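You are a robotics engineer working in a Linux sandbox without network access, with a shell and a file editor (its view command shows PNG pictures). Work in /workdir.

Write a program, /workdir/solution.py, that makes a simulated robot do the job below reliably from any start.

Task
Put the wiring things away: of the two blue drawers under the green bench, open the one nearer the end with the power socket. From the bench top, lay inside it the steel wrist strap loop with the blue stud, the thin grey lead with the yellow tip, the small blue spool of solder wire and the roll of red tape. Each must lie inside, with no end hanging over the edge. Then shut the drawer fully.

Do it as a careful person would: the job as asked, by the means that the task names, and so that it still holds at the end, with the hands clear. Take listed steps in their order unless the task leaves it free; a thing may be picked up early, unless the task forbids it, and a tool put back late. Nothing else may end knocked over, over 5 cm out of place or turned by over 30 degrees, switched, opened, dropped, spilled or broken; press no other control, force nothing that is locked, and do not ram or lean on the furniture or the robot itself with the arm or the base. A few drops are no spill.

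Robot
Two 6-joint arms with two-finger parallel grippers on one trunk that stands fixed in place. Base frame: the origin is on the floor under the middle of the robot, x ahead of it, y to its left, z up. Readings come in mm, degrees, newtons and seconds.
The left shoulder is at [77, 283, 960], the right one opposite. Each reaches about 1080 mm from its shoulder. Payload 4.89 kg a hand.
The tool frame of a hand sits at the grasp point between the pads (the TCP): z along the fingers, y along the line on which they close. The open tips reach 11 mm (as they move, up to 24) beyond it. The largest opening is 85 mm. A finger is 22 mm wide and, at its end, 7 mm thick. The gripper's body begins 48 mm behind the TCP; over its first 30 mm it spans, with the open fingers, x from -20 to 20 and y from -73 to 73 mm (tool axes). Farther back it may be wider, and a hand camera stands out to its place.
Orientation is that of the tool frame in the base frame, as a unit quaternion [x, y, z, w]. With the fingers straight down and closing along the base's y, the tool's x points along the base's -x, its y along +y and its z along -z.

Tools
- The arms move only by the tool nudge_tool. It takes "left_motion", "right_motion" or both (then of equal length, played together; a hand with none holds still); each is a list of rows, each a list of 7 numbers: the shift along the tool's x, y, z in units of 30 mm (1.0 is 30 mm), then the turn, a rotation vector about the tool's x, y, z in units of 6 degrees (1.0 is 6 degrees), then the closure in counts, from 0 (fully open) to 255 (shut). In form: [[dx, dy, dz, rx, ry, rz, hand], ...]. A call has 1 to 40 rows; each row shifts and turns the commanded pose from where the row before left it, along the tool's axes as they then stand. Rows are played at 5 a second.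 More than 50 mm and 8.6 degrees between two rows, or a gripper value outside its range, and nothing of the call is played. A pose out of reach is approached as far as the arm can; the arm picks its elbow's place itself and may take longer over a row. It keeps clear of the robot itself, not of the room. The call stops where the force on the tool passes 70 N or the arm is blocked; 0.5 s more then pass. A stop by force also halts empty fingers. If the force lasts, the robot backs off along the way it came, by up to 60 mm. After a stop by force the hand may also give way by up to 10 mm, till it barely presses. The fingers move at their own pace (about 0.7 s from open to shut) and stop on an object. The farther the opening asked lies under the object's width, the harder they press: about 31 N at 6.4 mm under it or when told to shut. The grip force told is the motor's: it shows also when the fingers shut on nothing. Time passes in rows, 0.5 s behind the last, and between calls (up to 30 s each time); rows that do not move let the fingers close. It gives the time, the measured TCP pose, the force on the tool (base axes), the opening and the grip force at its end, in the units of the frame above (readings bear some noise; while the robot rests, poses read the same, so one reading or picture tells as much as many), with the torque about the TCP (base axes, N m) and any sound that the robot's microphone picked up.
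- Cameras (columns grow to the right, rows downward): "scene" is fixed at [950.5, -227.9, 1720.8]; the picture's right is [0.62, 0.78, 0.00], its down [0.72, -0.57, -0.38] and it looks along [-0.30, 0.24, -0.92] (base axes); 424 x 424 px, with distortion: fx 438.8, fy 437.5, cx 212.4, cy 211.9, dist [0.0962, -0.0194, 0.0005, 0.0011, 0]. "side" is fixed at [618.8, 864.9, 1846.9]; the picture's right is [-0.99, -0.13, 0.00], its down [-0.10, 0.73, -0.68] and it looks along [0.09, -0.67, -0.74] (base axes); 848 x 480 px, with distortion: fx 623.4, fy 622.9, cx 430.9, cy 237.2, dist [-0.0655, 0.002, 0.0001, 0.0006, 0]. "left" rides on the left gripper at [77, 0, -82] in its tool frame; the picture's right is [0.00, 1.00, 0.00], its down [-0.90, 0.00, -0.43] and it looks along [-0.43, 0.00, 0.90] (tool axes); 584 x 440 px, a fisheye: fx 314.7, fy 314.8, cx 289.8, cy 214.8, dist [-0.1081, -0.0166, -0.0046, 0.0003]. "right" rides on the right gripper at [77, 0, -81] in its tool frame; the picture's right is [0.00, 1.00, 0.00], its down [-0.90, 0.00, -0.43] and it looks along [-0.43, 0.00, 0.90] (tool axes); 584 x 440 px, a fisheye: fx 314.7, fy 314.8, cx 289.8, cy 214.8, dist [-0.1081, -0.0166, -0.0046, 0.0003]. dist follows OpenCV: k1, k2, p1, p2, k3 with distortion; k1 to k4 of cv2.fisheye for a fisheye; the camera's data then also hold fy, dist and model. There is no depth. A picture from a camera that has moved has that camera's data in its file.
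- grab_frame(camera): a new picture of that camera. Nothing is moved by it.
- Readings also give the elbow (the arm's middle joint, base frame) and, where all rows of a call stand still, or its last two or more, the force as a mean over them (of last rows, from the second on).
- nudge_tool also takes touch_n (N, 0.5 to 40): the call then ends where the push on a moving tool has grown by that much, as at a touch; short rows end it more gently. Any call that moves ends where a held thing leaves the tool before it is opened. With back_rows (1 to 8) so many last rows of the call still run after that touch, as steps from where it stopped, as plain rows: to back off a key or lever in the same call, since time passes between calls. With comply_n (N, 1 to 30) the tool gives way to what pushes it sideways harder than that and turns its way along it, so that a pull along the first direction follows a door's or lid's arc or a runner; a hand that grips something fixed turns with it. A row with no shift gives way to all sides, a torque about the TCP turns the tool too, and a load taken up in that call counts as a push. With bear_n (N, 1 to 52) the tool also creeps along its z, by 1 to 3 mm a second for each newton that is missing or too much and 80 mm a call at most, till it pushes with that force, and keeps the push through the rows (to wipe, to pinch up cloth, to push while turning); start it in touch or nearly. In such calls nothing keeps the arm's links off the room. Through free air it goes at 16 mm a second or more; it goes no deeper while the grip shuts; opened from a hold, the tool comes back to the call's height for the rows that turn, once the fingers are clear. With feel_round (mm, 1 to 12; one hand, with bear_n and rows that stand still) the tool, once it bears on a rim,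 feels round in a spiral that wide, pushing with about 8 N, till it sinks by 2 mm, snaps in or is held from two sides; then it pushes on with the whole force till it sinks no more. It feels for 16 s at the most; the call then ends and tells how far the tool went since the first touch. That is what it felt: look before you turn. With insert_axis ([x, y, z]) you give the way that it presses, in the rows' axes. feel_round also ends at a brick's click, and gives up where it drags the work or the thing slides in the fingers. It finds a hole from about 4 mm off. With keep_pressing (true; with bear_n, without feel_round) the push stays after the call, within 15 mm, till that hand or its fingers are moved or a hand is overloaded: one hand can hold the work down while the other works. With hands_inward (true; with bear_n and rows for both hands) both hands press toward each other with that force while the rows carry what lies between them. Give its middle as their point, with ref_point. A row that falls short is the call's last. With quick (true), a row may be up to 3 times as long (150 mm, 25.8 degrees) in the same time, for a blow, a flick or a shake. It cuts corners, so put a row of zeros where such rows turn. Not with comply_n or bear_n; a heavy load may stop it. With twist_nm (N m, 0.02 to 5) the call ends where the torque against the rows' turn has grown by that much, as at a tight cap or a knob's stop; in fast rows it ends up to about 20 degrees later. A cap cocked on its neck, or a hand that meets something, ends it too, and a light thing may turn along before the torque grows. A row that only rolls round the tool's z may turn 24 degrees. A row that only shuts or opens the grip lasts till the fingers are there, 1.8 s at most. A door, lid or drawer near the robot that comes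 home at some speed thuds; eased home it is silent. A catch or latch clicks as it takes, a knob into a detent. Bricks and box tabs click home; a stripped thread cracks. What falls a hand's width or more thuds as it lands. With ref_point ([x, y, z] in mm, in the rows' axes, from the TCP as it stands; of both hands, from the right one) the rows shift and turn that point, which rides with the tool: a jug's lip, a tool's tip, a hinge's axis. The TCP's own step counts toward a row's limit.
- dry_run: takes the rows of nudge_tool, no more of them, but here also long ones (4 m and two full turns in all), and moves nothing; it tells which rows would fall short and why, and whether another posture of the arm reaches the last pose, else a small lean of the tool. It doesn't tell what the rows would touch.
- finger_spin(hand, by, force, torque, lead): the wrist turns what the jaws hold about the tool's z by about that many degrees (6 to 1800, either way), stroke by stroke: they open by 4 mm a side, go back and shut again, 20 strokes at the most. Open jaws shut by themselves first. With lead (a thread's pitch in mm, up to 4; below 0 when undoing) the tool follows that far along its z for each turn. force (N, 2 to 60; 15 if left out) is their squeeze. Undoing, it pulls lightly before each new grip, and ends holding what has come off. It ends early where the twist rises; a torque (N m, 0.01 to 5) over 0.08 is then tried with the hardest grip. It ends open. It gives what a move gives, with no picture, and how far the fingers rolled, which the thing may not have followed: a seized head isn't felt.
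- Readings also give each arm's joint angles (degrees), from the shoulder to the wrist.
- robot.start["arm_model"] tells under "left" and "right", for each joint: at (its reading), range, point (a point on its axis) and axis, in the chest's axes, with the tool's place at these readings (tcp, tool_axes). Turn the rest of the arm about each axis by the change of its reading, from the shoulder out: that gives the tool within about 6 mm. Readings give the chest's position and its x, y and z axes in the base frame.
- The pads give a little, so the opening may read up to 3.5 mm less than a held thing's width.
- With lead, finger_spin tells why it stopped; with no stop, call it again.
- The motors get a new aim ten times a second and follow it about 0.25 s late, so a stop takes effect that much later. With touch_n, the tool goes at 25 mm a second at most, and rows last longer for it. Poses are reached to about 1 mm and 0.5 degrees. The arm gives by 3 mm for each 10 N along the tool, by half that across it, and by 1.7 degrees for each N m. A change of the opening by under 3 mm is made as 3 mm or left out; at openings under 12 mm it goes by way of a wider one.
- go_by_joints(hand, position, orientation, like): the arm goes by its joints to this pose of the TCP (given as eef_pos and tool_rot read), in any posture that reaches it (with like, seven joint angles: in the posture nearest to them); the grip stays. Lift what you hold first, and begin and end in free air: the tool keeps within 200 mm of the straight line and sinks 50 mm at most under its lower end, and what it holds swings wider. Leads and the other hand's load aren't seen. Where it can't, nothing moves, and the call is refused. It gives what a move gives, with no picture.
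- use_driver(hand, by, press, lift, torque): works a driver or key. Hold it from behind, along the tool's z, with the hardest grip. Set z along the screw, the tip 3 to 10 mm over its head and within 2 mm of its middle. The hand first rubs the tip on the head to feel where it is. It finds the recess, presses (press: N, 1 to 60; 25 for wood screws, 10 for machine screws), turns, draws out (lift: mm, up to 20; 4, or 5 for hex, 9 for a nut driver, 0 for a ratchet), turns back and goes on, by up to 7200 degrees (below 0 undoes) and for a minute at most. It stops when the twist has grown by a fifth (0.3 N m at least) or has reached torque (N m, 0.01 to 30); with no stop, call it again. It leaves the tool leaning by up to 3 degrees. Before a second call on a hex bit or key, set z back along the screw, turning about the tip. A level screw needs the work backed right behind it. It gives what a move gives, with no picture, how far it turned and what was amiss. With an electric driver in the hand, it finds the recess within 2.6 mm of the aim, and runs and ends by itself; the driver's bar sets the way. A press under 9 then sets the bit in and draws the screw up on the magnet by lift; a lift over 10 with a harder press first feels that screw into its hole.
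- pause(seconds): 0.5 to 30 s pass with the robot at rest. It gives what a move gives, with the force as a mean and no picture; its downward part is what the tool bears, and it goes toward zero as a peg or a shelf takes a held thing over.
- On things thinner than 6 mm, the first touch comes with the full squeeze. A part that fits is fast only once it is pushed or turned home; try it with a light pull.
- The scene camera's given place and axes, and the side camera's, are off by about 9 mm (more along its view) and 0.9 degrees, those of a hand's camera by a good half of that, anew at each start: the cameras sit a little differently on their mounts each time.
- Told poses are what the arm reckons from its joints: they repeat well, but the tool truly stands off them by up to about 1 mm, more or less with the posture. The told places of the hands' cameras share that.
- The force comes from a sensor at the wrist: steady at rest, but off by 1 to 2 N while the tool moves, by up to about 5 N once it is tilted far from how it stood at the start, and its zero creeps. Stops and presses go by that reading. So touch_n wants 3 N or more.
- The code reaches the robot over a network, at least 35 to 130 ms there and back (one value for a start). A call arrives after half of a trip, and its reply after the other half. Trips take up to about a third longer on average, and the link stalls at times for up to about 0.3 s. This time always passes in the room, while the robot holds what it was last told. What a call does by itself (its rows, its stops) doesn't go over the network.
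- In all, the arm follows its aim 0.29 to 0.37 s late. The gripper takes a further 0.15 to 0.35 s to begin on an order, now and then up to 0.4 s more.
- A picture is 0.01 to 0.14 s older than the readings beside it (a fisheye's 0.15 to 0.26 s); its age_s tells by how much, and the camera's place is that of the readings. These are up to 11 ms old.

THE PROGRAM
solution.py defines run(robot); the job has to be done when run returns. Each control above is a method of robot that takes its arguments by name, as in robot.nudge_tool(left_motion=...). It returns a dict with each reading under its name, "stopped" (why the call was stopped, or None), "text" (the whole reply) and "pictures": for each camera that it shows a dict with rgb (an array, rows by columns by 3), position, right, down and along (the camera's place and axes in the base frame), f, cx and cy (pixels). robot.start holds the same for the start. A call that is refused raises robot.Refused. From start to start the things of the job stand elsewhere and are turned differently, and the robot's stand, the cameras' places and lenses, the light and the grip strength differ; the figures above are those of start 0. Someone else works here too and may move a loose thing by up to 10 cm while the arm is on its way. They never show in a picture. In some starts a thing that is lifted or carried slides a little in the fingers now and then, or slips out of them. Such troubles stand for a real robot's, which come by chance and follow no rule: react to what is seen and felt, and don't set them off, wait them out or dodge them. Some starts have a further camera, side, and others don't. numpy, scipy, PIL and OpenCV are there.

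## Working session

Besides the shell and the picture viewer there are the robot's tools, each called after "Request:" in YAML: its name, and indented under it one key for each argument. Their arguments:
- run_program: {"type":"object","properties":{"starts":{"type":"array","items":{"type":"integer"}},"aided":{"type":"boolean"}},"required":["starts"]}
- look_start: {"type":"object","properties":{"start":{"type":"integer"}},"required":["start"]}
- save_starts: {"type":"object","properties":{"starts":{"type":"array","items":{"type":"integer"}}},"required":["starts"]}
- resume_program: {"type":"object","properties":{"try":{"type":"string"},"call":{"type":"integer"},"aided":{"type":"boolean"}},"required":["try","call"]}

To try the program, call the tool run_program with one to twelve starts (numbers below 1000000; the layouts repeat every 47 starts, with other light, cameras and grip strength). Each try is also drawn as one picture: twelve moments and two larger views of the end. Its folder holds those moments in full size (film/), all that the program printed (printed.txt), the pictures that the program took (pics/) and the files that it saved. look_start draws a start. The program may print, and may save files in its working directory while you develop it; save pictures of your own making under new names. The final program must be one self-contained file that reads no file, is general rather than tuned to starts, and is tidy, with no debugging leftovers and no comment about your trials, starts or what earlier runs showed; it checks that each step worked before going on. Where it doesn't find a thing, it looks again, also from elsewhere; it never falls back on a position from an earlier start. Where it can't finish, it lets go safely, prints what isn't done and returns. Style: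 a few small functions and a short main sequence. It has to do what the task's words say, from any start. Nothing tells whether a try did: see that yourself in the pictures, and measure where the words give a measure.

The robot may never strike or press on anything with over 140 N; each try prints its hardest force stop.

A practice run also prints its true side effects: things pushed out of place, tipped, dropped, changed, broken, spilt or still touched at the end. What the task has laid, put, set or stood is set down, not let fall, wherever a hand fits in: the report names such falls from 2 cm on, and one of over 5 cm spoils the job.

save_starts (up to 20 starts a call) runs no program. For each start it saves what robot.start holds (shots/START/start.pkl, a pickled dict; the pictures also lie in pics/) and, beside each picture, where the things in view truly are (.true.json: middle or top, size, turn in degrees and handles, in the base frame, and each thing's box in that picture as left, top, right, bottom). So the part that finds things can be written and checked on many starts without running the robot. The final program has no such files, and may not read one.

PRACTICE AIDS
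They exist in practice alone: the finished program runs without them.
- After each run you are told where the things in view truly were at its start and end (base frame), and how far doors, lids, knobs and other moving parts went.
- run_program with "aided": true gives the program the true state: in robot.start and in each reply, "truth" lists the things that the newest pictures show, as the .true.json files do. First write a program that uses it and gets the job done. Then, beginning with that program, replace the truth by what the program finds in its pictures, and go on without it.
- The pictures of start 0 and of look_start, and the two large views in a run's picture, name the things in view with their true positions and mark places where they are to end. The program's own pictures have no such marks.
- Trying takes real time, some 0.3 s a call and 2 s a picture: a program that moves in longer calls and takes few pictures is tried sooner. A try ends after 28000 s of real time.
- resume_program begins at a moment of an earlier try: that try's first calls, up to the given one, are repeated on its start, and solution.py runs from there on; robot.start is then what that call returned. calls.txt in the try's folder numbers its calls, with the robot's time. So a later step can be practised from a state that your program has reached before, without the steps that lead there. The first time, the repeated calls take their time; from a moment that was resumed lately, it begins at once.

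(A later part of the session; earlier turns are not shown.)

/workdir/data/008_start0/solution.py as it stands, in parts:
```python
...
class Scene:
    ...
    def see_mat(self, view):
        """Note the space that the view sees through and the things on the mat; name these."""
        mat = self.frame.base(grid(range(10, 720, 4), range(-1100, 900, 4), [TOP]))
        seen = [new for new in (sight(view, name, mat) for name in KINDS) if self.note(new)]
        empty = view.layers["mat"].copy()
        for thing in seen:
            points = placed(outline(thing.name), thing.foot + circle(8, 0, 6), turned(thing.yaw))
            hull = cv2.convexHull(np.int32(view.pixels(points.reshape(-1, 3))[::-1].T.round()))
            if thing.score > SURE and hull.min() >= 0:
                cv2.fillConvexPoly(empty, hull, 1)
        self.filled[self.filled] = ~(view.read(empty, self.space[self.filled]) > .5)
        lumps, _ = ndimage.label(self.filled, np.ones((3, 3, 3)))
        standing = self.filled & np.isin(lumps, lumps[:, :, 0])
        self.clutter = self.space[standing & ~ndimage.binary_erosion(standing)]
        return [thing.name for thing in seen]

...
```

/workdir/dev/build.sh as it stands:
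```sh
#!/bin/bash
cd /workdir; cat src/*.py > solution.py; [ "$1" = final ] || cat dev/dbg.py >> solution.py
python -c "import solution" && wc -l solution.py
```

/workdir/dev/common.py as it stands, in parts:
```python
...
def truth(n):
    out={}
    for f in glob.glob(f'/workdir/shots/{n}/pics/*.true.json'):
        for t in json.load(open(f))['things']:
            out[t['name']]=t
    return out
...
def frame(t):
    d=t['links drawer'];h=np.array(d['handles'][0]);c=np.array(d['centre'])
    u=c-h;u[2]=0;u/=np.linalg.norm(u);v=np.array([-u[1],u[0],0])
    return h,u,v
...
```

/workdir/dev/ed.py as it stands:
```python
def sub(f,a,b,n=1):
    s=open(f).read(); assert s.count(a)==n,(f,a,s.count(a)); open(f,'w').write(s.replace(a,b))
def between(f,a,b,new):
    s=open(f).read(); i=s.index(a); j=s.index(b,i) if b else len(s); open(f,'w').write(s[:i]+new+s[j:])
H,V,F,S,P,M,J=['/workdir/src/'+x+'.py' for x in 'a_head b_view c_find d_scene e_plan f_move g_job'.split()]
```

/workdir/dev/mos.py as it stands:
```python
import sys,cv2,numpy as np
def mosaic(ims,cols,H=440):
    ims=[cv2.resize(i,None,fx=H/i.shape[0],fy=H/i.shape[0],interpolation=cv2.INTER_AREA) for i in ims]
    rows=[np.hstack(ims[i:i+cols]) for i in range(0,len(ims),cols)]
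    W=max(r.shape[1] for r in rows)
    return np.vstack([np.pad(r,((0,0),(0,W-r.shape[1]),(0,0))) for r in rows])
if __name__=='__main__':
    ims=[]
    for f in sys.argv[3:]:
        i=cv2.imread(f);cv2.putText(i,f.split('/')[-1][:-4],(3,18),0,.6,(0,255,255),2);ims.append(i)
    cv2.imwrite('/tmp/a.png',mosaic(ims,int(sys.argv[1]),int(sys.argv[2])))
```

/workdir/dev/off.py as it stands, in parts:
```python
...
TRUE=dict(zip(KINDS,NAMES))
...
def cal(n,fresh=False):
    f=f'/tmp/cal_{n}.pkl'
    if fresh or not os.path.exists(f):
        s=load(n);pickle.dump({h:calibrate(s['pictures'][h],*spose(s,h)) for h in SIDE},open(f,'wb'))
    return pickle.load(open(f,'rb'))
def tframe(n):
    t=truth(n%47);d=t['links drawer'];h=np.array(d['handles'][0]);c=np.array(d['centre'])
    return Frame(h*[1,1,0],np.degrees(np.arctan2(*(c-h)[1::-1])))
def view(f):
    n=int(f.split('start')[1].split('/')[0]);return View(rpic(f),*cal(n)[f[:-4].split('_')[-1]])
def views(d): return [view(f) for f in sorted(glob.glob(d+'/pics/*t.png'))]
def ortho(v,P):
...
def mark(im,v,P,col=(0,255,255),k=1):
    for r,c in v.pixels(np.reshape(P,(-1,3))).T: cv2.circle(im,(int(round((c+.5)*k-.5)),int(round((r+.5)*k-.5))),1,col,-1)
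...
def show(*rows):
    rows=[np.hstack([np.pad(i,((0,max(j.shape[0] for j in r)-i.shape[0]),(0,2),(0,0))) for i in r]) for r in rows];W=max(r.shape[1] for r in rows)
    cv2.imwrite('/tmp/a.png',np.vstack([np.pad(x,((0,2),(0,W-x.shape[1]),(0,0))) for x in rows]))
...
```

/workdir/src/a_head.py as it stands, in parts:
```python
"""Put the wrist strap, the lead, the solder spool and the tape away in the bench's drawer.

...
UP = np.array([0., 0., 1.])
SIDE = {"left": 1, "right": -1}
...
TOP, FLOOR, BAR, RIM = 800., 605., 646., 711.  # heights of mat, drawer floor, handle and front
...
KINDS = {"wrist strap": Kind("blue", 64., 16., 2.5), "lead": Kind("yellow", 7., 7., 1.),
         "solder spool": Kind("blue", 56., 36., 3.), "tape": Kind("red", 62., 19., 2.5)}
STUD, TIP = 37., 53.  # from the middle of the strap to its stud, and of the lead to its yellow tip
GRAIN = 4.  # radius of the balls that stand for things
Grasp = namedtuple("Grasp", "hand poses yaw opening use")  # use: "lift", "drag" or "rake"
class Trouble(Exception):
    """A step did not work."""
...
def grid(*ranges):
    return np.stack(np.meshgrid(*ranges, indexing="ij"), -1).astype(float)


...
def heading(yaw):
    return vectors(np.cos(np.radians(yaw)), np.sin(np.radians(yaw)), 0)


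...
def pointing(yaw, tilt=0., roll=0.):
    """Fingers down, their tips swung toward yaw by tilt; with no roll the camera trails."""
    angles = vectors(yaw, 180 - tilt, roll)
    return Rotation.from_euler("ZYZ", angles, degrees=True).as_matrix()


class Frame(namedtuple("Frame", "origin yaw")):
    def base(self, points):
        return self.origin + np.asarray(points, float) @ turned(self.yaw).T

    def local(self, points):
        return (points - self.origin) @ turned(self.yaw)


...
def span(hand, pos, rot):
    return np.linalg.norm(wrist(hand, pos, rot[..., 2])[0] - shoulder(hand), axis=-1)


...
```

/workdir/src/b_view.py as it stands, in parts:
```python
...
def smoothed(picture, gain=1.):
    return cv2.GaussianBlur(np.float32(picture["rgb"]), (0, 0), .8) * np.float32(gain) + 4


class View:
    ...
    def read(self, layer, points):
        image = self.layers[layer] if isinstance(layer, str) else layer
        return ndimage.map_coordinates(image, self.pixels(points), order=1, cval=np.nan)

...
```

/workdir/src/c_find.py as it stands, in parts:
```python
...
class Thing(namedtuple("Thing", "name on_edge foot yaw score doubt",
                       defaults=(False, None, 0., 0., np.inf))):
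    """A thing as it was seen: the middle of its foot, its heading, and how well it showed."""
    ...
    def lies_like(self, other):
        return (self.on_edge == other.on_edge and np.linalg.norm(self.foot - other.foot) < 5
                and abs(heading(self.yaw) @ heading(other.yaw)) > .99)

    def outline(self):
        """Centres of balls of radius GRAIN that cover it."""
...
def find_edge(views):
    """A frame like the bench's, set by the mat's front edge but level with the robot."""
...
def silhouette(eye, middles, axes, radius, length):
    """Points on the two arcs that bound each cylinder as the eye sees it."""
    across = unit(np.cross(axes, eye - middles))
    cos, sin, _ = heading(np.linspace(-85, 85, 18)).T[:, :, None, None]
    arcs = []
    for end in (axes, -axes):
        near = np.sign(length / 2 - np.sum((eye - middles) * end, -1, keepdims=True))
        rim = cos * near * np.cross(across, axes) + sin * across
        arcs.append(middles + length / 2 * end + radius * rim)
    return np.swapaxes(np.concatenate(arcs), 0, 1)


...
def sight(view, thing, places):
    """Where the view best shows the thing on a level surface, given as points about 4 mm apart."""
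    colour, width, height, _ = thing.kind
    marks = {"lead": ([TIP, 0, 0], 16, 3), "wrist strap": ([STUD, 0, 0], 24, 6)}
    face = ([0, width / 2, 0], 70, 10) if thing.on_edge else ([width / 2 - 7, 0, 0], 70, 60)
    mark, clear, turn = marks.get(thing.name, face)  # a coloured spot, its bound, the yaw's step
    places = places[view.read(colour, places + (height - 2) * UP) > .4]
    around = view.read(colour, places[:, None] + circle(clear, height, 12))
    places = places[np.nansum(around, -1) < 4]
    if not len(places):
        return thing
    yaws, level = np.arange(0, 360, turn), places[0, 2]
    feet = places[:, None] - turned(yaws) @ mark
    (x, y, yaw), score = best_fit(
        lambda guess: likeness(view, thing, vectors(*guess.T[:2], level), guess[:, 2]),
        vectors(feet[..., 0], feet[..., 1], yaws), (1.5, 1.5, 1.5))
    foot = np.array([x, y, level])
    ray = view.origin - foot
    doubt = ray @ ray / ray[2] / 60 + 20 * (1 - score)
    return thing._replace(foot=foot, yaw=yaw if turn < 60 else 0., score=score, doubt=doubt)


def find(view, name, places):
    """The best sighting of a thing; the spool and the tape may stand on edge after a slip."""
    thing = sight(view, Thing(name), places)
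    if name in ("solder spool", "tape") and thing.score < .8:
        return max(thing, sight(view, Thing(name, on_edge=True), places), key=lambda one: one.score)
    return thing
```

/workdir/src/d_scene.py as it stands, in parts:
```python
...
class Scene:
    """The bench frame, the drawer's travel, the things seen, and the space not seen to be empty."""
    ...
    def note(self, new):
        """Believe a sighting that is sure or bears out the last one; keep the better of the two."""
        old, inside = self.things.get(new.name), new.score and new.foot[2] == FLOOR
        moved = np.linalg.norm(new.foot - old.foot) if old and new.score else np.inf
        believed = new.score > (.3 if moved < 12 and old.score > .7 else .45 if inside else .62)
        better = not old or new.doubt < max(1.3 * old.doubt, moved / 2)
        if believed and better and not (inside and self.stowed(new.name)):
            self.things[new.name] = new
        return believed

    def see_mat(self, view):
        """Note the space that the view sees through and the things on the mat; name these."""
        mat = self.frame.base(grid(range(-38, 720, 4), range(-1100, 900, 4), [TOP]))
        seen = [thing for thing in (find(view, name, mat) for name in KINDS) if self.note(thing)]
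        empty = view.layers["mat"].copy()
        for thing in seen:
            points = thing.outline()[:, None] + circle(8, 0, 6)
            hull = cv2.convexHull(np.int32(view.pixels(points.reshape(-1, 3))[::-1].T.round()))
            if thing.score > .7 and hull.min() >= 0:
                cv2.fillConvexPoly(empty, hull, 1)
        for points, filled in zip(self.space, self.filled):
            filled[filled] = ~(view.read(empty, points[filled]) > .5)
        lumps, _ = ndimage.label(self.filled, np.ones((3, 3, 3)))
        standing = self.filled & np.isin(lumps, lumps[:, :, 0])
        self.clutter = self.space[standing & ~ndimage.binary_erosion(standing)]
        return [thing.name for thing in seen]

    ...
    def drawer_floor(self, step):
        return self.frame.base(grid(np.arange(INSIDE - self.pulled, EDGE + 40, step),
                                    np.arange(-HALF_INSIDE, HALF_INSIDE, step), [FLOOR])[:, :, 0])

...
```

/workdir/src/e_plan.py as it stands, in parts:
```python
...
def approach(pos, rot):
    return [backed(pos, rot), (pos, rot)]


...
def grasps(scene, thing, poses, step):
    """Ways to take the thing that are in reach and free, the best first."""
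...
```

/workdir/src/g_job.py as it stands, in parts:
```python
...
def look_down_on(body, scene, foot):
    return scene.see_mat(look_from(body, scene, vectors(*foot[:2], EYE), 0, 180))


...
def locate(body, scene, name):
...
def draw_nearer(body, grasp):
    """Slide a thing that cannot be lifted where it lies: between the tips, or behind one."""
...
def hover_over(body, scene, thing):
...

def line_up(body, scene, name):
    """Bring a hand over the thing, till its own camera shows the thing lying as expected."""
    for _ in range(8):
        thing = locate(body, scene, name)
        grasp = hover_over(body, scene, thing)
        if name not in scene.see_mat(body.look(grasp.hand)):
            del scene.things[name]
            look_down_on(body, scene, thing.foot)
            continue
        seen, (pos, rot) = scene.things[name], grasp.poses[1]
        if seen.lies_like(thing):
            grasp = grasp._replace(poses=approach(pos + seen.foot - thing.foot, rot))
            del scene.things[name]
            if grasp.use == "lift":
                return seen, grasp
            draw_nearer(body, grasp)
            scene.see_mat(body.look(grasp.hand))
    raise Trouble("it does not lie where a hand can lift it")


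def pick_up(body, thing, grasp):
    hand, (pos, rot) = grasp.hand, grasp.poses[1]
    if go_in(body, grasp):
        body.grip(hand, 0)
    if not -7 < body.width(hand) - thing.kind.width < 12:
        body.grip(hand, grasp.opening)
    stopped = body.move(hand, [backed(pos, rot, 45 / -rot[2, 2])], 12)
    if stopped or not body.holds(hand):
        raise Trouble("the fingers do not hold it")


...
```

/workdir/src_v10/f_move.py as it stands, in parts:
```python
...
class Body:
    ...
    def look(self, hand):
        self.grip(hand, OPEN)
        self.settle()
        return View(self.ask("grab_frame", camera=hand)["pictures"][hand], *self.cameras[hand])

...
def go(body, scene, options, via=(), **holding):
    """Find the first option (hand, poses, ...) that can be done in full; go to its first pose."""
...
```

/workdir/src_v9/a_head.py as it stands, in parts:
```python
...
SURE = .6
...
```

```bash
cd /workdir/dev && cat > rp.py <<'E'
from off import *
def replay(run,n,upto):
    d=f'/workdir/runs/{run}_start{n}';fs=sorted(glob.glob(d+'/pics/*t.png'),key=lambda f:int(os.path.basename(f).split('_')[0]))[2:]
    V=[view(f) for f in fs[:upto]];sc=Scene(find_edge(V[:2]))
    for v in V[:10]:sc.see_mat(v)
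    sc.frame=tframe(n);sc.pulled=338.
    return fs,V,sc
tilt=lambda R:np.degrees(np.arccos(min(1,-R[2,2])))
parked={h:(np.array([350.,680*SIDE[h],1090]),pointing(0)) for h in SIDE}
E
python - <<'E'
from rp import *
fs,V,sc=replay('018',545,30)
for f,v in zip(fs,V):
    mat = sc.frame.base(grid(range(-38, 720, 4), range(-1100, 900, 4), [TOP]));t=find(v,'solder spool',mat)
    print(os.path.basename(f),v.origin,v.axes[2].round(2),t.foot,'%.2f %.1f'%(t.score,t.doubt),t.on_edge)
th=sc.things['solder spool'];print(th)
for st in (10,2.5):
  G=grasps(sc,th,parked,st);print(len(G))
  for g in G[:4]:print(g.hand,g.use,g.yaw,tilt(g.poses[1][1]),g.poses[1][0],span(g.hand,*g.poses[1]))
show([v.picture['rgb'][:,:,::-1] for v in V[18:20]],[v.picture['rgb'][:,:,::-1] for v in V[20:22]])
E
sed -n 120,160p ../runs/018_start545/calls.txt | tr '\n' ';'
```

```text
002_left.png [ 477.9  -82.1 1116.9] [ 0.4 -0.  -0.9] [1036.6 -214.5  800. ] 0.28 37.0 False
004_right.png [ 290.  -545.4 1109.4] [ 0.4 -0.  -0.9] [ 993.1 -967.3  800. ] 0.21 57.1 False
011_right.png [ 880.4 -194.7 1167.3] [ 0.3 -0.2 -0.9] [1131.5 -288.9  800. ] 0.38 21.8 False
016_right.png [1026.4 -432.1 1168. ] [-0.  0. -1.] [ 907.1 -927.   800. ] 0.55 26.8 False
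020_right.png [1021.2 -634.  1167.2] [-0.  0. -1.] [ 905.7 -929.9  800. ] 0.76 15.4 False
025_right.png [ 719.9 -398.7 1168.6] [ 0.3 -0.2 -0.9] [ 905.7 -927.4  800. ] 0.47 30.9 False
030_right.png [ 553.3 -609.6 1168.2] [ 0.3 -0.2 -0.9] [ 905.8 -929.5  800. ] 0.47 27.0 False
034_right.png [ 852.9 -847.3 1166.6] [ 0.   0.1 -1. ] [ 904.8 -931.4  800. ] 0.75 11.5 False
041_right.png [  699.6 -1044.3  1167.6] [-0.  0. -1.] [ 904.1 -929.6  800. ] 0.78 13.1 False
046_right.png [ 398.9 -806.8 1166.8] [ 0.3 -0.2 -0.9] [ 905.5 -929.4  800. ] 0.48 28.9 False
051_right.png [ 592.8 -239.7 1086. ] [ 0.3 -0.3 -0.9] [1037.2 -220.8  800. ] 0.32 29.9 False
082_right.png [ 617.9 -231.3  965.3] [ 0.3 -0.3 -0.9] [1080.5 -291.6  800. ] 0.42 36.3 True
087_right.png [ 596.1 -600.   998.1] [ 0.3 -0.3 -0.9] [ 664.7 -646.7  800. ] 0.14 21.1 False
106_right.png [ 618.1 -230.9  964.9] [ 0.3 -0.3 -0.9] [1077.2 -291.2  800. ] 0.42 36.0 True
111_right.png [ 764.2 -745.3 1003.5] [ 0.4  0.1 -0.9] [ 902.1 -934.8  800. ] 0.52 17.5 False
130_right.png [ 617.1 -230.7  965.8] [ 0.3 -0.3 -0.9] [1079.3 -290.9  800. ] 0.45 35.7 True
134_right.png [ 761.4 -813.2  907.7] [ 0.7 -0.6 -0.4] [1049.9 -859.1  800. ] 0.30 28.9 False
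139_right.png [ 913.8 -918.4 1166.3] [-0.  -0.1 -1. ] [ 904.2 -929.7  800. ] 0.51 16.0 False
145_right.png [ 883.3 -198.  1167.5] [ 0.3 -0.2 -0.9] [1043.7 -219.   800. ] 0.36 20.0 False
149_right.png [1026.  -436.6 1167.2] [-0.  0. -1.] [ 906.7 -926.4  800. ] 0.57 26.3 False
154_right.png [1019.6 -638.9 1166.9] [-0.  0. -1.] [ 906.2 -929.3  800. ] 0.75 15.6 False
158_right.png [ 765.8 -811.3  905.8] [ 0.7 -0.6 -0.4] [1051.9 -859.5  800. ] 0.28 29.5 False
163_right.png [ 916.6 -919.6 1167. ] [-0.  -0.1 -1. ] [ 905.3 -929.9  800. ] 0.55 15.1 False
169_right.png [ 883.1 -197.5 1166.8] [ 0.3 -0.2 -0.9] [1044.1 -218.9  800. ] 0.37 19.9 False
173_right.png [1026.4 -436.5 1168. ] [-0.  0. -1.] [ 907.5 -926.8  800. ] 0.56 26.5 False
177_right.png [1019.7 -638.6 1167.3] [-0.  0. -1.] [ 906.3 -929.6  800. ] 0.75 15.5 False
182_right.png [ 764.9 -812.7  907.2] [ 0.7 -0.6 -0.4] [1051.7 -859.5  800. ] 0.32 28.6 False
186_right.png [ 916.  -919.2 1166.7] [-0.  -0.1 -1. ] [ 904.7 -930.   800. ] 0.53 15.5 False
192_right.png [ 878.4 -199.1 1171.7] [ 0.3 -0.2 -0.9] [1131.9 -288.3  800. ] 0.36 22.3 False
196_right.png [1024.8 -436.2 1168.5] [-0. -0. -1.] [ 906.8 -927.2  800. ] 0.57 26.3 False
Thing(name='solder spool', on_edge=False, foot=array([ 904.1, -929.6,  800. ]), yaw=0.0, score=np.float32(0.77862865), doubt=np.float64(13.046502010690352))
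11
right lift 320.0 40.00000000000003 [ 899.7 -925.9  825.3] 739.5744788870091
right lift 320.0 45.00000000000001 [ 899.2 -925.5  824.8] 730.0964174871581
right lift 330.0 40.00000000000003 [ 899.1 -926.7  825.3] 736.7191632391239
right lift 330.0 45.00000000000001 [ 898.6 -926.4  824.8] 726.8545041653972
199
right lift 322.5 40.00000000000003 [ 899.5 -926.1  825.3] 738.4387290197727
right lift 322.5 41.25000000000002 [ 899.4 -926.   825.2] 735.8001555446992
right lift 322.5 42.50000000000001 [ 899.3 -925.9  825.1] 733.3160157917841
right lift 320.0 40.00000000000003 [ 899.7 -925.9  825.3] 739.5744788870091
120 203.2 s grab_frame;121 203.9 s dry_run;122 206.3 s nudge_tool;123 207.3 s pause;124 207.3 s grab_frame;125 208.0 s dry_run;126 210.2 s nudge_tool;127 211.2 s pause;128 211.3 s grab_frame;129 212.5 s dry_run;130 218.1 s nudge_tool;131 219.2 s pause;132 219.2 s grab_frame;133 220.0 s dry_run;134 226.0 s nudge_tool;135 227.1 s pause;136 227.1 s grab_frame;137 227.7 s dry_run;138 236.3 s nudge_tool;139 238.0 s nudge_tool;140 239.0 s pause;141 239.1 s grab_frame;142 239.8 s dry_run;143 242.2 s nudge_tool;144 243.2 s pause;145 243.3 s grab_frame;146 244.0 s dry_run;147 246.1 s nudge_tool;148 247.1 s pause;149 247.2 s grab_frame;150 248.4 s dry_run;151 254.1 s nudge_tool;152 255.1 s pause;153 255.2 s grab_frame;154 255.9 s dry_run;155 261.9 s nudge_tool;156 263.0 s pause;157 263.0 s grab_frame;158 263.6 s dry_run;159 272.2 s nudge_tool;160 273.9 s nudge_tool;
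```

View /tmp/a.png

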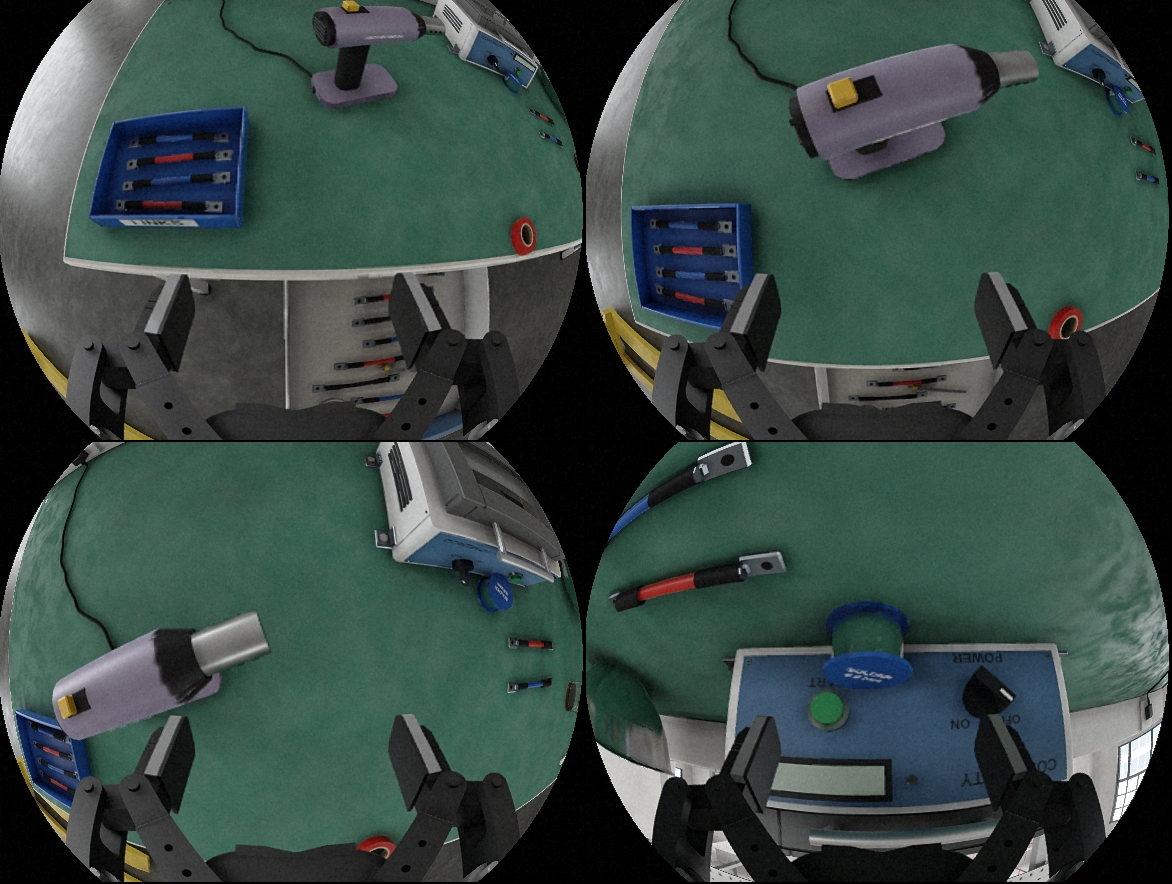

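```bash
cd /workdir/dev && cat false.py; ls ../runs | tr '\n' ' '; cat > blue.py <<'E'
from off import *
T=tframe(25);print('switch',T.local(np.array([555,-956,846.])),'button',T.local(np.array([475,-1032,852.])))
for name in KINDS:
    L=np.array([tframe(n).local(np.array(truth(n)[TRUE[name]]['centre'])) for n in range(47)]);print(name,L.min(0),L.max(0),[(int(n),*L[n,:2].round().tolist()) for n in np.argsort(-L[:,0])[:6]])
S=[];Pn=[];St=[]
for d in sorted(glob.glob('/workdir/runs/01[0128]_*')):
    n=int(d.split('start')[1]);T=tframe(n);t=truth(n%47);c=np.array(t['solder wire spool']['centre'],float)
    for f in sorted(glob.glob(d+'/pics/0??_*t.png'))[2:12]:
        v=view(f);h=f[:-4].split('_')[-1];r,g,b=np.moveaxis(np.log(smoothed(v.picture,cal(n)[h][1])),-1,0)
        if np.linalg.norm((v.origin-c)[:2])<400:
            th=sight(v,Thing('solder spool'),c*[1,1,0]+grid(range(-40,41,4),range(-40,41,4),[TOP]))
            if th.score>.9:
                P=silhouette(v.origin,th.foot[None]+18*UP,UP,25.5,36)[0];S.append(np.stack([v.read(x,P) for x in (b-g,b-r)],-1))
        P=T.base(grid([420],range(-340,-280,10),(812,820)).reshape(-1,3))
        if T.local(v.origin)[0]<100 and abs(T.local(v.origin)[1]+310)<250: Pn.append(np.stack([v.read(x,P) for x in (b-g,b-r)],-1))
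np.set_printoptions(precision=2)
for k,A in dict(spool=S,panel=Pn).items():
    A=np.vstack(A);A=A[A[:,0]>.1];print(k,len(A));print(np.nanpercentile(A,[1,5,25,50,75,95,99],axis=0).T)
E
python blue.py
```

```text
from off import *
import re
# best scores for things that are not there, on the drawer's floor (first inside look) and on the mat (survey; far from the truth)
for d in sys.argv[1:]:
    n=int(d.split('start')[1]);F=tframe(n);T=truth(n%47);best={}
    mat=F.base(grid(range(-38, 720, 4), range(-1100, 900, 4), [TOP]))
    sc=Scene.__new__(Scene);sc.frame=F;sc.pulled=338;fl=sc.drawer_floor(3);seen=0
    for f in sorted(glob.glob(d+'/pics/*t.png'),key=lambda f:int(os.path.basename(f).split('_')[0]))[2:36]:
        v=view(f);inside=abs(v.origin[2]-960)<8 and F.local(v.origin)[0]<-150
        if inside and seen: continue
        seen+=inside
        for name in KINDS:
            if TRUE[name] not in T: continue
            P=fl if inside else mat[np.linalg.norm((mat-T[TRUE[name]]['centre'])[...,:2],axis=-1)>110]
            t=find(v,name,P);k=name[0]+'ID'[0 if inside else 1].replace('D','')
            best[k]=max(best.get(k,(0,)),(round(float(t.score),2),os.path.basename(f)[:4],'E'*t.on_edge))
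    print(d[-11:],*[f'{k} {" ".join(map(str,v)) if v[0]>.45 else v[0]}' for k,v in best.items()],sep=' | ',flush=True)
004_start20 005_start20 005_start35 006_start0 006_start10 006_start2 006_start20 006_start24 006_start25 006_start28 006_start3 006_start30 006_start34 006_start38 006_start4 007_start0 008_start0 008_start24 009_start2 009_start24 009_start25 009_start28 009_start30 009_start34 009_start4 009_start6 010_start20 010_start24 010_start25 010_start3 010_start38 010_start4 010_start41 010_start46 011_start1 011_start10 011_start11 011_start15 011_start27 011_start41 011_start42 011_start44 011_start5 011_start7 011_start8 011_start9 012_start12 012_start13 012_start14 012_start16 012_start17 012_start18 012_start19 012_start21 012_start22 012_start23 012_start26 012_start29 013_start49 013_start53 013_start78 013_start79 013_start80 013_start82 013_start83 013_start84 013_start86 013_start87 013_start90 013_start92 018_start500 018_start501 018_start505 018_start506 018_start510 018_start512 018_start535 018_start541 018_start542 018_start545 018_start558 018_start92 switch [ 461.4 -295.   846. ] button [ 468.1 -405.2  852. ]
wrist strap [  59.1 -369.8  808. ] [428.5  75.1 808. ] [(3, 429.0, -196.0), (46, 421.0, -145.0), (36, 416.0, -263.0), (30, 414.0, -196.0), (37, 407.0, -165.0), (35, 392.0, -266.0)]
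lead [  48.3 -535.3  804. ] [ 360.7 -109.   804. ] [(24, 361.0, -298.0), (10, 331.0, -354.0), (14, 309.0, -273.0), (12, 285.0, -126.0), (28, 266.0, -250.0), (38, 231.0, -135.0)]
solder spool [  56.5 -419.1  818. ] [478.  -70.2 818. ] [(38, 478.0, -80.0), (25, 462.0, -115.0), (28, 447.0, -376.0), (42, 434.0, -229.0), (10, 427.0, -185.0), (30, 416.0, -302.0)]
tape [  53.9 -213.5  809. ] [338.4 186.2 809. ] [(20, 338.0, -131.0), (7, 249.0, -122.0), (4, 212.0, 159.0), (23, 209.0, -74.0), (21, 204.0, 37.0), (33, 201.0, 147.0)]
spool 5325
[[0.24 0.29 0.37 0.43 0.5  0.6  0.65]
 [0.53 0.64 0.88 1.01 1.16 1.33 1.44]]
panel 38
[[0.12 0.13 0.2  0.4  0.46 0.57 0.58]
 [0.39 0.65 0.85 1.03 1.15 1.34 1.36]]
```

```bash
cd /workdir/dev && cat > trace.py <<'E'
from off import *
run,n,name=sys.argv[1],int(sys.argv[2]),[k for k in KINDS if k[0]==sys.argv[3]][0]
fs=sorted(glob.glob(f'/workdir/runs/{run}_start{n}/pics/*t.png'),key=lambda f:int(os.path.basename(f).split('_')[0]))[13:]
F=tframe(n);mat=F.base(grid(range(-38, 720, 4), range(-1100, 900, 4), [TOP]));sc=Scene.__new__(Scene);sc.frame=F;sc.pulled=338;fl=sc.drawer_floor(3)
for f in fs:
    v=view(f);ins=F.local(v.origin)[0]<-150;t=find(v,name,fl if ins else mat)
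    print(os.path.basename(f),'IN' if ins else '  ',v.origin.round(),*((t.foot.round(),'yaw %.0f s%.2f'%(t.yaw,t.score),'EDGE'*t.on_edge) if t.score>.35 else ()))
E
mv trace.py trc.py; python trc.py 018 541 w | head -24; echo; python trc.py 018 535 s
```

```text
088_left.png IN [476. 188. 965.]
094_right.png    [ 975.  -77. 1005.] [961. -93. 800.] yaw 221 s0.98 
099_right.png    [ 982.  -82. 1006.] [961. -93. 800.] yaw 217 s0.98 
112_right.png    [ 944. -103. 1156.] [957. -75. 800.] yaw 245 s0.98 
117_right.png    [ 879. -177.  959.] [960. -73. 800.] yaw 242 s0.98 
121_right.png    [ 882. -174.  959.] [960. -73. 800.] yaw 242 s0.97 
135_right.png    [ 802.   60. 1157.] [825.  48. 800.] yaw 337 s0.99 
141_left.png    [882.  -2. 998.] [827.  49. 800.] yaw 340 s0.93 
154_left.png    [ 824.   47. 1163.] [821.  47. 800.] yaw 324 s0.95 
160_left.png    [876.  -7. 997.] [820.  46. 800.] yaw 331 s0.96 
164_left.png    [885.   8. 997.] [820.  47. 800.] yaw 330 s0.93 
177_left.png    [ 817.   43. 1163.] [806.  48. 800.] yaw 309 s0.92 
181_left.png    [851. -13. 997.] [806.  47. 800.] yaw 308 s0.95 
186_left.png    [866.   1. 997.] [805.  47. 800.] yaw 325 s0.94 
202_left.png IN [477. 189. 965.] [456. 296. 605.] yaw 312 s0.89 
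208_right.png    [1004. -115.  987.] [1054. -264.  800.] yaw 175 s0.36 
215_right.png    [ 957. -148.  988.]
219_right.png    [ 996. -140. 1003.]
231_right.png    [1000. -133. 1156.] [773. -70. 800.] yaw 201 s0.39 
235_right.png    [ 922. -251.  925.]
253_right.png IN [479. 188. 958.] [460. 296. 605.] yaw 313 s0.80 
258_left.png    [ 749. -144.  999.]
275_left.png IN [476. 188. 965.] [456. 296. 605.] yaw 315 s0.90 
280_left.png    [742. 246. 998.]

089_right.png IN [427. 237. 964.]
097_left.png    [834.  88. 954.] [771. -80. 800.] yaw 0 s0.84 
101_left.png    [836.  89. 953.] [770. -79. 800.] yaw 0 s0.85 
119_left.png IN [426. 236. 955.]
125_right.png    [ 717. -288. 1000.] [769. -88. 800.] yaw 0 s0.84 
143_right.png IN [429. 238. 963.]
149_left.png    [ 739. -163.  989.] [768. -84. 800.] yaw 0 s1.00 
160_left.png    [ 774.  -86. 1157.] [773. -86. 800.] yaw 0 s0.63 
165_left.png IN [425. 235. 956.]
169_left.png IN [418. 334. 955.]
173_left.png IN [434. 136. 956.]
178_left.png    [ 592.  439. 1158.] [770. -89. 800.] yaw 0 s0.65 
184_right.png    [ 788.  -14. 1000.] [772. -84. 800.] yaw 0 s1.00 
188_right.png    [ 791.   -8. 1000.] [772. -84. 800.] yaw 0 s1.00 
204_right.png IN [429. 238. 964.] [486. 114. 605.] yaw 0 s1.00 
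210_left.png    [662. 362. 943.] [735. 525. 800.] yaw 0 s0.36 
226_left.png IN [428. 235. 955.] [484. 118. 605.] yaw 0 s1.00 
```

```bash
cd /workdir/dev && python - <<'E'
from off import *
I=lambda r,f:cv2.imread(f'/workdir/runs/018_start{r}/pics/{f}.png')
last=sorted(glob.glob('/workdir/runs/018_start542/pics/*t.png'))[-1]
show([I(535,'160_left'),cv2.imread(last)],[I(541,'164_left'),I(541,'231_right')])
E
grep -n "" ../runs/018_start541/calls.txt | sed -n 74,165p | cut -d: -f2 | awk '{printf "%s:%s:%s ",$1,$2,substr($4,1,1)}'
```

```text
74:139.8:p 75:139.9:g 76:141.0:d 77:142.6:n 78:143.7:p 79:143.8:g 80:145.4:n 81:149.0:n 82:151.2:n 83:152.7:n 84:153.8:p 85:154.0:d 86:162.7:n 87:164.0:n 88:165.8:n 89:166.9:p 90:166.9:g 91:168.1:d 92:172.6:n 93:173.7:p 94:173.8:g 95:175.7:d 96:177.1:n 97:178.1:p 98:178.2:g 99:180.9:n 100:184.6:n 101:186.8:n 102:188.3:n 103:188.7:d 104:191.9:n 105:193.0:p 106:193.1:d 107:196.2:n 108:198.2:n 109:199.3:p 110:199.4:g 111:206.5:n 112:206.6:d 113:211.9:n 114:213.0:p 115:213.1:g 116:214.6:n 117:218.3:n 118:220.7:n 119:222.2:n 120:223.2:p 121:223.4:d 122:232.1:n 123:233.1:n 124:235.0:n 125:236.1:p 126:236.2:g 127:237.4:d 128:246.2:n 129:247.1:n 130:248.2:p 131:248.3:g 132:249.4:d 133:250.9:n 134:252.0:p 135:252.1:g 136:253.6:n 137:257.1:n 138:259.7:n 139:261.4:n 140:262.4:p 141:262.6:d 142:271.3:n 143:272.5:n 144:274.2:n 145:275.3:p 146:275.4:g 147:276.5:d 148:285.0:n 149:286.1:p 150:286.2:g 151:287.1:d 152:288.9:n 153:290.0:p 154:290.1:g 155:291.6:n 156:295.1:n 157:297.1:n 158:298.6:n 159:299.0:d 160:305.4:n 161:306.9:n 162:309.8:n 163:311.1:n 164:313.2:n 165:313.3:d 
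```

View /tmp/a.png

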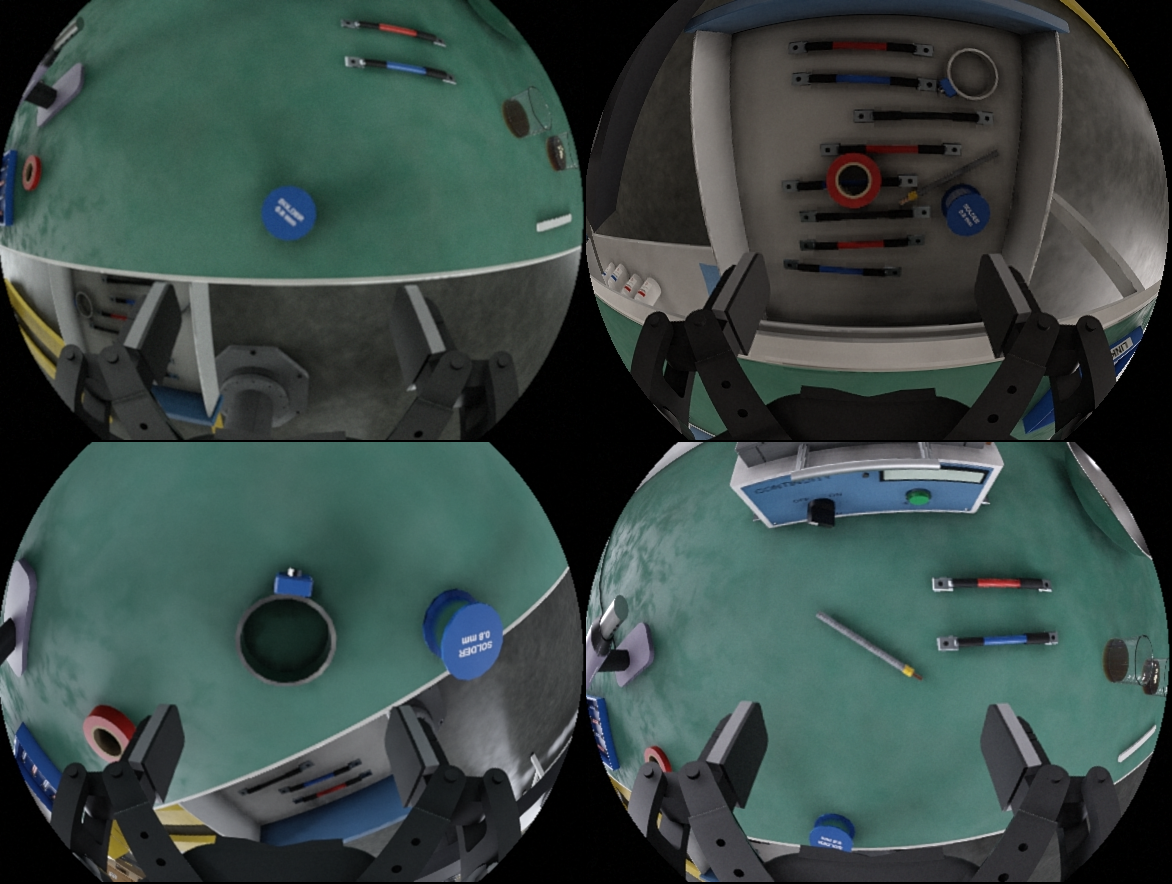

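```bash
cd /workdir/dev && python - <<'E'
from ed import *
sub(F, '''        arcs.append(middles + length / 2 * end + radius * rim)
''', '''        hidden = (near > 0) & (np.sum((eye - middles) * rim, -1, keepdims=True) < radius)
        arcs.append(middles + length / 2 * np.where(hidden, -end, end) + radius * rim)
''')
sub(F, "np.nansum(around, -1) < 4]", "np.nansum(around, -1) < 8]")
E
cat > reg.py <<'E'
from off import *
# per run: best true score in the survey per thing, worst false score, lowest close-view score
for d in sys.argv[1:]:
    n=int(d.split('start')[1]);F=tframe(n);T=truth(n%47);t0=time.time()
    mat=F.base(grid(range(-38, 720, 4), range(-1100, 900, 4), [TOP]));true={k:0 for k in KINDS};false=(0,);close=(1,)
    fs=sorted(glob.glob(d+'/pics/*t.png'),key=lambda f:int(os.path.basename(f).split('_')[0]))[2:40]
    for i,f in enumerate(fs):
        v=view(f);o=F.local(v.origin);b=os.path.basename(f)[:4]
        if i<10:
            for name in KINDS:
                D=np.linalg.norm((mat-T[TRUE[name]]['centre'])[...,:2],axis=-1)
                true[name]=max(true[name],find(v,name,mat[D<110]).score);t=find(v,name,mat[D>110]);false=max(false,(round(float(t.score),2),name[0],b,'E'*t.on_edge))
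        elif o[2]<1030 and o[0]>-150:
            S=[find(v,name,mat) for name in KINDS];aim=v.origin+v.axes[2]*(v.origin[2]-800)/-v.axes[2,2]
            t=max([t for t in S if t.score and np.linalg.norm(t.foot-aim)<110],key=lambda t:t.score,default=Thing('-'))
            close=min(close,(round(float(t.score),2),t.name[0],b))
    print(d[-12:],'true',*['%.2f'%x for x in true.values()],'| false',*false,'| close',*close,'| %.0fs'%(time.time()-t0),flush=True)
E
(python reg.py ../runs/018_* ../runs/010_* > /tmp/r1.txt &  python reg.py ../runs/011_* ../runs/012_start1* > /tmp/r2.txt; wait); cat /tmp/r1.txt /tmp/r2.txt
```

```text
Still running in the background as job /tmp/bash_jobs.1000/467b340f3788 (pid 22636).
```

```bash
cat /tmp/r1.txt /tmp/r2.txt; cat /tmp/bash_jobs.1000/467b340f3788/stderr | tail -5
```

```text
018_start500 true 1.00 1.00 0.96 1.00 | false 0.41 s 016_ E | close 0.58 s 139_ | 33s
018_start501 true 0.95 0.99 1.00 1.00 | false 0.47 s 002_  | close 0.98 w 095_ | 36s
018_start505 true 1.00 0.96 1.00 1.00 | false 0.5 l 022_  | close 0.86 w 094_ | 37s
018_start506 true 0.94 1.00 1.00 1.00 | false 0.43 l 004_  | close 0.41 w 094_ | 32s
018_start510 true 1.00 1.00 1.00 1.00 | false 0.54 s 022_  | close 1 | 32s
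018_start512 true 1.00 1.00 0.98 1.00 | false 0.51 s 022_ E | close 0.67 s 145_ | 34s
018_start535 true 0.95 0.99 1.00 1.00 | false 0.44 w 016_  | close 1 | 36s
018_start541 true 0.96 1.00 1.00 1.00 | false 0.5 s 016_  | close 0.81 l 235_ | 57s
018_start542 true 1.00 1.00 1.00 1.00 | false 0.59 s 002_ E | close 1 | 30s
018_start545 true 1.00 1.00 0.77 1.00 | false 0.49 l 030_  | close 0.45 s 205_ | 41s
018_start558 true 1.00 1.00 1.00 0.99 | false 0.42 s 018_  | close 1 | 35s
/018_start92 true 0.99 1.00 1.00 1.00 | false 0.41 w 016_  | close 1 | 34s
/010_start20 true 0.88 1.00 0.98 1.00 | false 0.4 s 011_  | close 0.97 w 094_ | 37s
/010_start24 true 0.97 1.00 1.00 0.99 | false 0.45 s 002_  | close 0.99 w 103_ | 43s
/010_start25 true 1.00 1.00 1.00 1.00 | false 0.64 s 002_ E | close 0.96 w 094_ | 35s
s/010_start3 true 1.00 1.00 1.00 0.99 | false 0.46 s 022_  | close 1 | 35s
/010_start38 true 0.99 1.00 1.00 1.00 | false 0.43 w 018_  | close 0.96 l 117_ | 34s
s/010_start4 true 1.00 1.00 1.00 1.00 | false 0.47 l 032_  | close 1 | 32s
/010_start41 true 1.00 1.00 1.00 1.00 | false 0.44 s 023_  | close 0.72 s 161_ | 31s
/010_start46 true 0.95 0.99 1.00 0.98 | false 0.47 s 002_  | close 0.98 w 095_ | 28s
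s/011_start1 true 0.93 0.99 1.00 1.00 | false 0.61 s 002_ E | close 0.89 w 116_ | 38s
/011_start10 true 1.00 1.00 1.00 1.00 | false 0.42 l 032_  | close 1 | 39s
/011_start11 true 0.99 1.00 1.00 1.00 | false 0.41 w 016_  | close 0.85 t 169_ | 35s
/011_start15 true 1.00 1.00 0.98 1.00 | false 0.5 l 032_  | close 0.76 w 094_ | 30s
/011_start27 true 1.00 1.00 1.00 1.00 | false 0.5 s 039_ E | close 1 | 32s
/011_start41 true 1.00 1.00 1.00 1.00 | false 0.44 s 023_  | close 0.82 s 161_ | 35s
/011_start42 true 1.00 1.00 0.95 1.00 | false 0.62 s 022_ E | close 0.67 s 142_ | 33s
/011_start44 true 0.95 1.00 1.00 0.99 | false 0.47 l 050_  | close 1 | 35s
s/011_start5 true 0.99 1.00 1.00 1.00 | false 0.5 s 002_  | close 0.94 t 165_ | 30s
s/011_start7 true 0.99 1.00 1.00 1.00 | false 0.42 s 022_  | close 1 | 33s
s/011_start8 true 0.99 1.00 1.00 1.00 | false 0.39 s 027_  | close 0.0 - 095_ | 34s
s/011_start9 true 1.00 1.00 0.98 1.00 | false 0.41 s 011_  | close 1 | 28s
/012_start12 true 1.00 1.00 1.00 0.99 | false 0.46 s 002_ E | close 0.99 w 146_ | 36s
/012_start13 true 0.95 1.00 1.00 1.00 | false 0.55 s 002_ E | close 0.9 w 093_ | 32s
/012_start14 true 1.00 1.00 0.99 1.00 | false 0.51 s 039_ E | close 0.98 w 094_ | 33s
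/012_start16 true 1.00 1.00 1.00 1.00 | false 0.45 s 016_ E | close 1 | 33s
/012_start17 true 0.92 0.99 1.00 1.00 | false 0.43 w 045_  | close 0.96 w 099_ | 36s
/012_start18 true 1.00 1.00 1.00 1.00 | false 0.43 s 016_ E | close 1 | 43s
/012_start19 true 0.91 1.00 1.00 1.00 | false 0.38 s 027_  | close 0.69 w 095_ | 37s
```

```bash
cd /workdir/dev && python - <<'E'
from off import *
ims=[]
for r,b in (('018_start506','094'),('011_start8','095'),('012_start19','095'),('011_start15','094'),('010_start25','002'),('011_start42','022')):
    f=glob.glob(f'/workdir/runs/{r}/pics/{b}_*t.png')[0];v=view(f);n=int(r.split('start')[1]);F=tframe(n)
    mat=F.base(grid(range(-38, 720, 4), range(-1100, 900, 4), [TOP]));name='wrist strap' if int(b)>50 else 'solder spool';T=truth(n%47)[TRUE[name]]
    t=find(v,name,mat if int(b)>50 else mat[np.linalg.norm(mat-T['centre'],axis=-1)>110]);print(r,t.foot,t.yaw,t.score,T['centre']-5*heading(T['yaw']),T['yaw'])
    im=v.picture['rgb'][:,:,::-1].copy()
    if t.score: mark(im,v,t.outline())
    ims.append(cv2.resize(im,None,fx=.75,fy=.75,interpolation=cv2.INTER_AREA))
show(ims[:3],ims[3:])
E
```

```text
018_start506 [1057.6 -233.   800. ] 340.70098743775145 0.40601945 [1059.5 -233.7  808. ] -27.0
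011_start8 [1281.8  -47.   800. ] 253.13765559013328 0.22953188 [988.2 -81.  808. ] 92.0
012_start19 [1005.1  -33.2  800. ] 117.98797635718465 0.6854674 [1005.5  -32.   808. ] 96.0
011_start15 [1013.3   -2.4  800. ] 212.54034180049163 0.76478934 [1017.9    0.1  808. ] -142.0
010_start25 [ 791.4 -389.5  800. ] 126.82924392011356 0.63634664 [ 696.9 -837.9  818. ] -142.0
011_start42 [861.  311.7 800. ] 261.4546244228385 0.61739194 [1092.8 -231.5  818. ] 162.0
```

View /tmp/a.png

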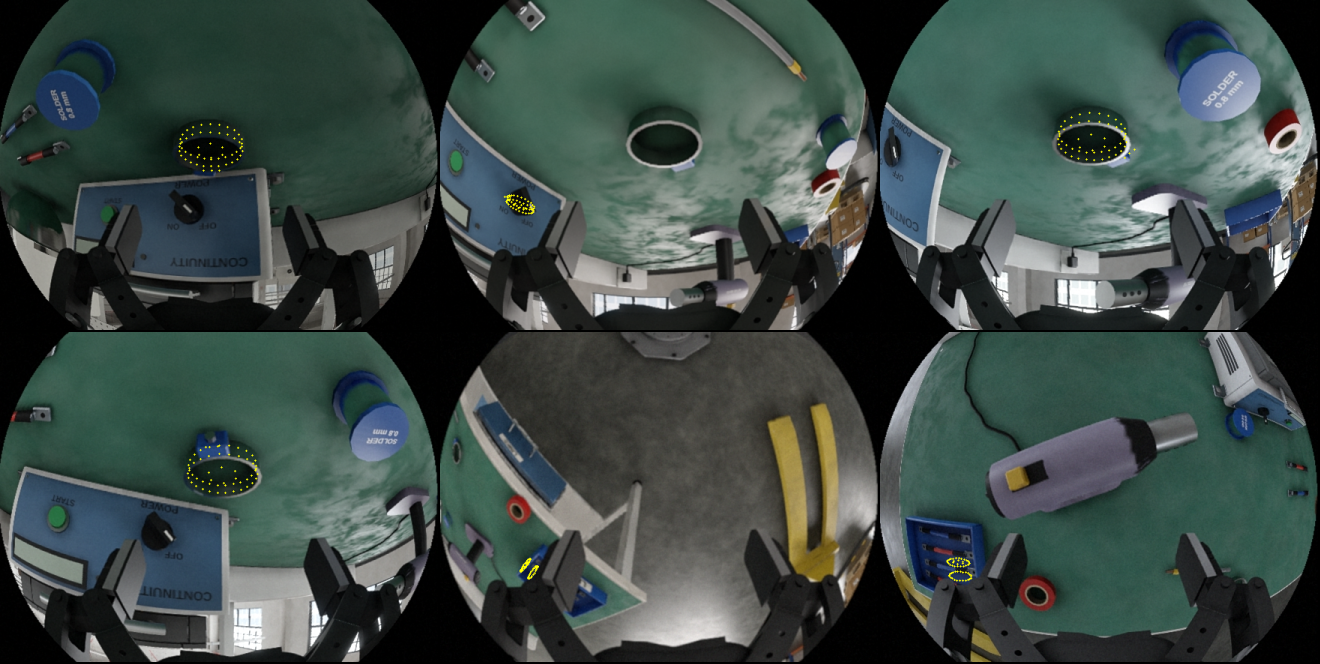

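```bash
cd /workdir/dev && python - <<'E'
from ed import *
sub(F, "np.nansum(around, -1) < 8]", "np.nansum(around, -1) < 4]")
sub(H, "GRAIN = 4.", "SURE = .65  # how well a thing has to show to be believed on one sighting\nGRAIN = 4.")
sub(S, "(.3 if moved < 12 and old.score > .7 else .45 if inside else .62)", "(.3 if moved < 12 else .45 if inside else SURE)")
sub(S, "thing.score > .7 and", "thing.score > SURE and")
between(J, "def line_up(", "def pick_up(", '''def line_up(body, scene, name):
    """Bring a hand over the thing, till a look from there or from above shows it as expected."""
    for _ in range(6):
        thing = locate(body, scene, name)
        grasp = hover_over(body, scene, thing)
        in_view = name in scene.see_mat(body.look(grasp.hand))
        if not in_view and name not in look_down_on(body, scene, thing.foot):
            del scene.things[name]
        elif scene.things[name].lies_like(thing):
            if not in_view:
                go(body, scene, [grasp])
            seen, (pos, rot) = scene.things.pop(name), grasp.poses[1]
            grasp = grasp._replace(poses=approach(pos + seen.foot - thing.foot, rot))
            if grasp.use == "lift":
                return seen, grasp
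            draw_nearer(body, grasp)
            scene.see_mat(body.look(grasp.hand))
    raise Trouble("it does not lie where a hand can lift it")


''')
E
python trc.py 018 535 s | grep 160_; cd ..; dev/build.sh; awk 'length>100{print FILENAME": "FNR": "length}' src/*.py
```

```text
160_left.png    [ 774.  -86. 1157.] [773. -85. 800.] yaw 0 s1.00 
1019 solution.py
```

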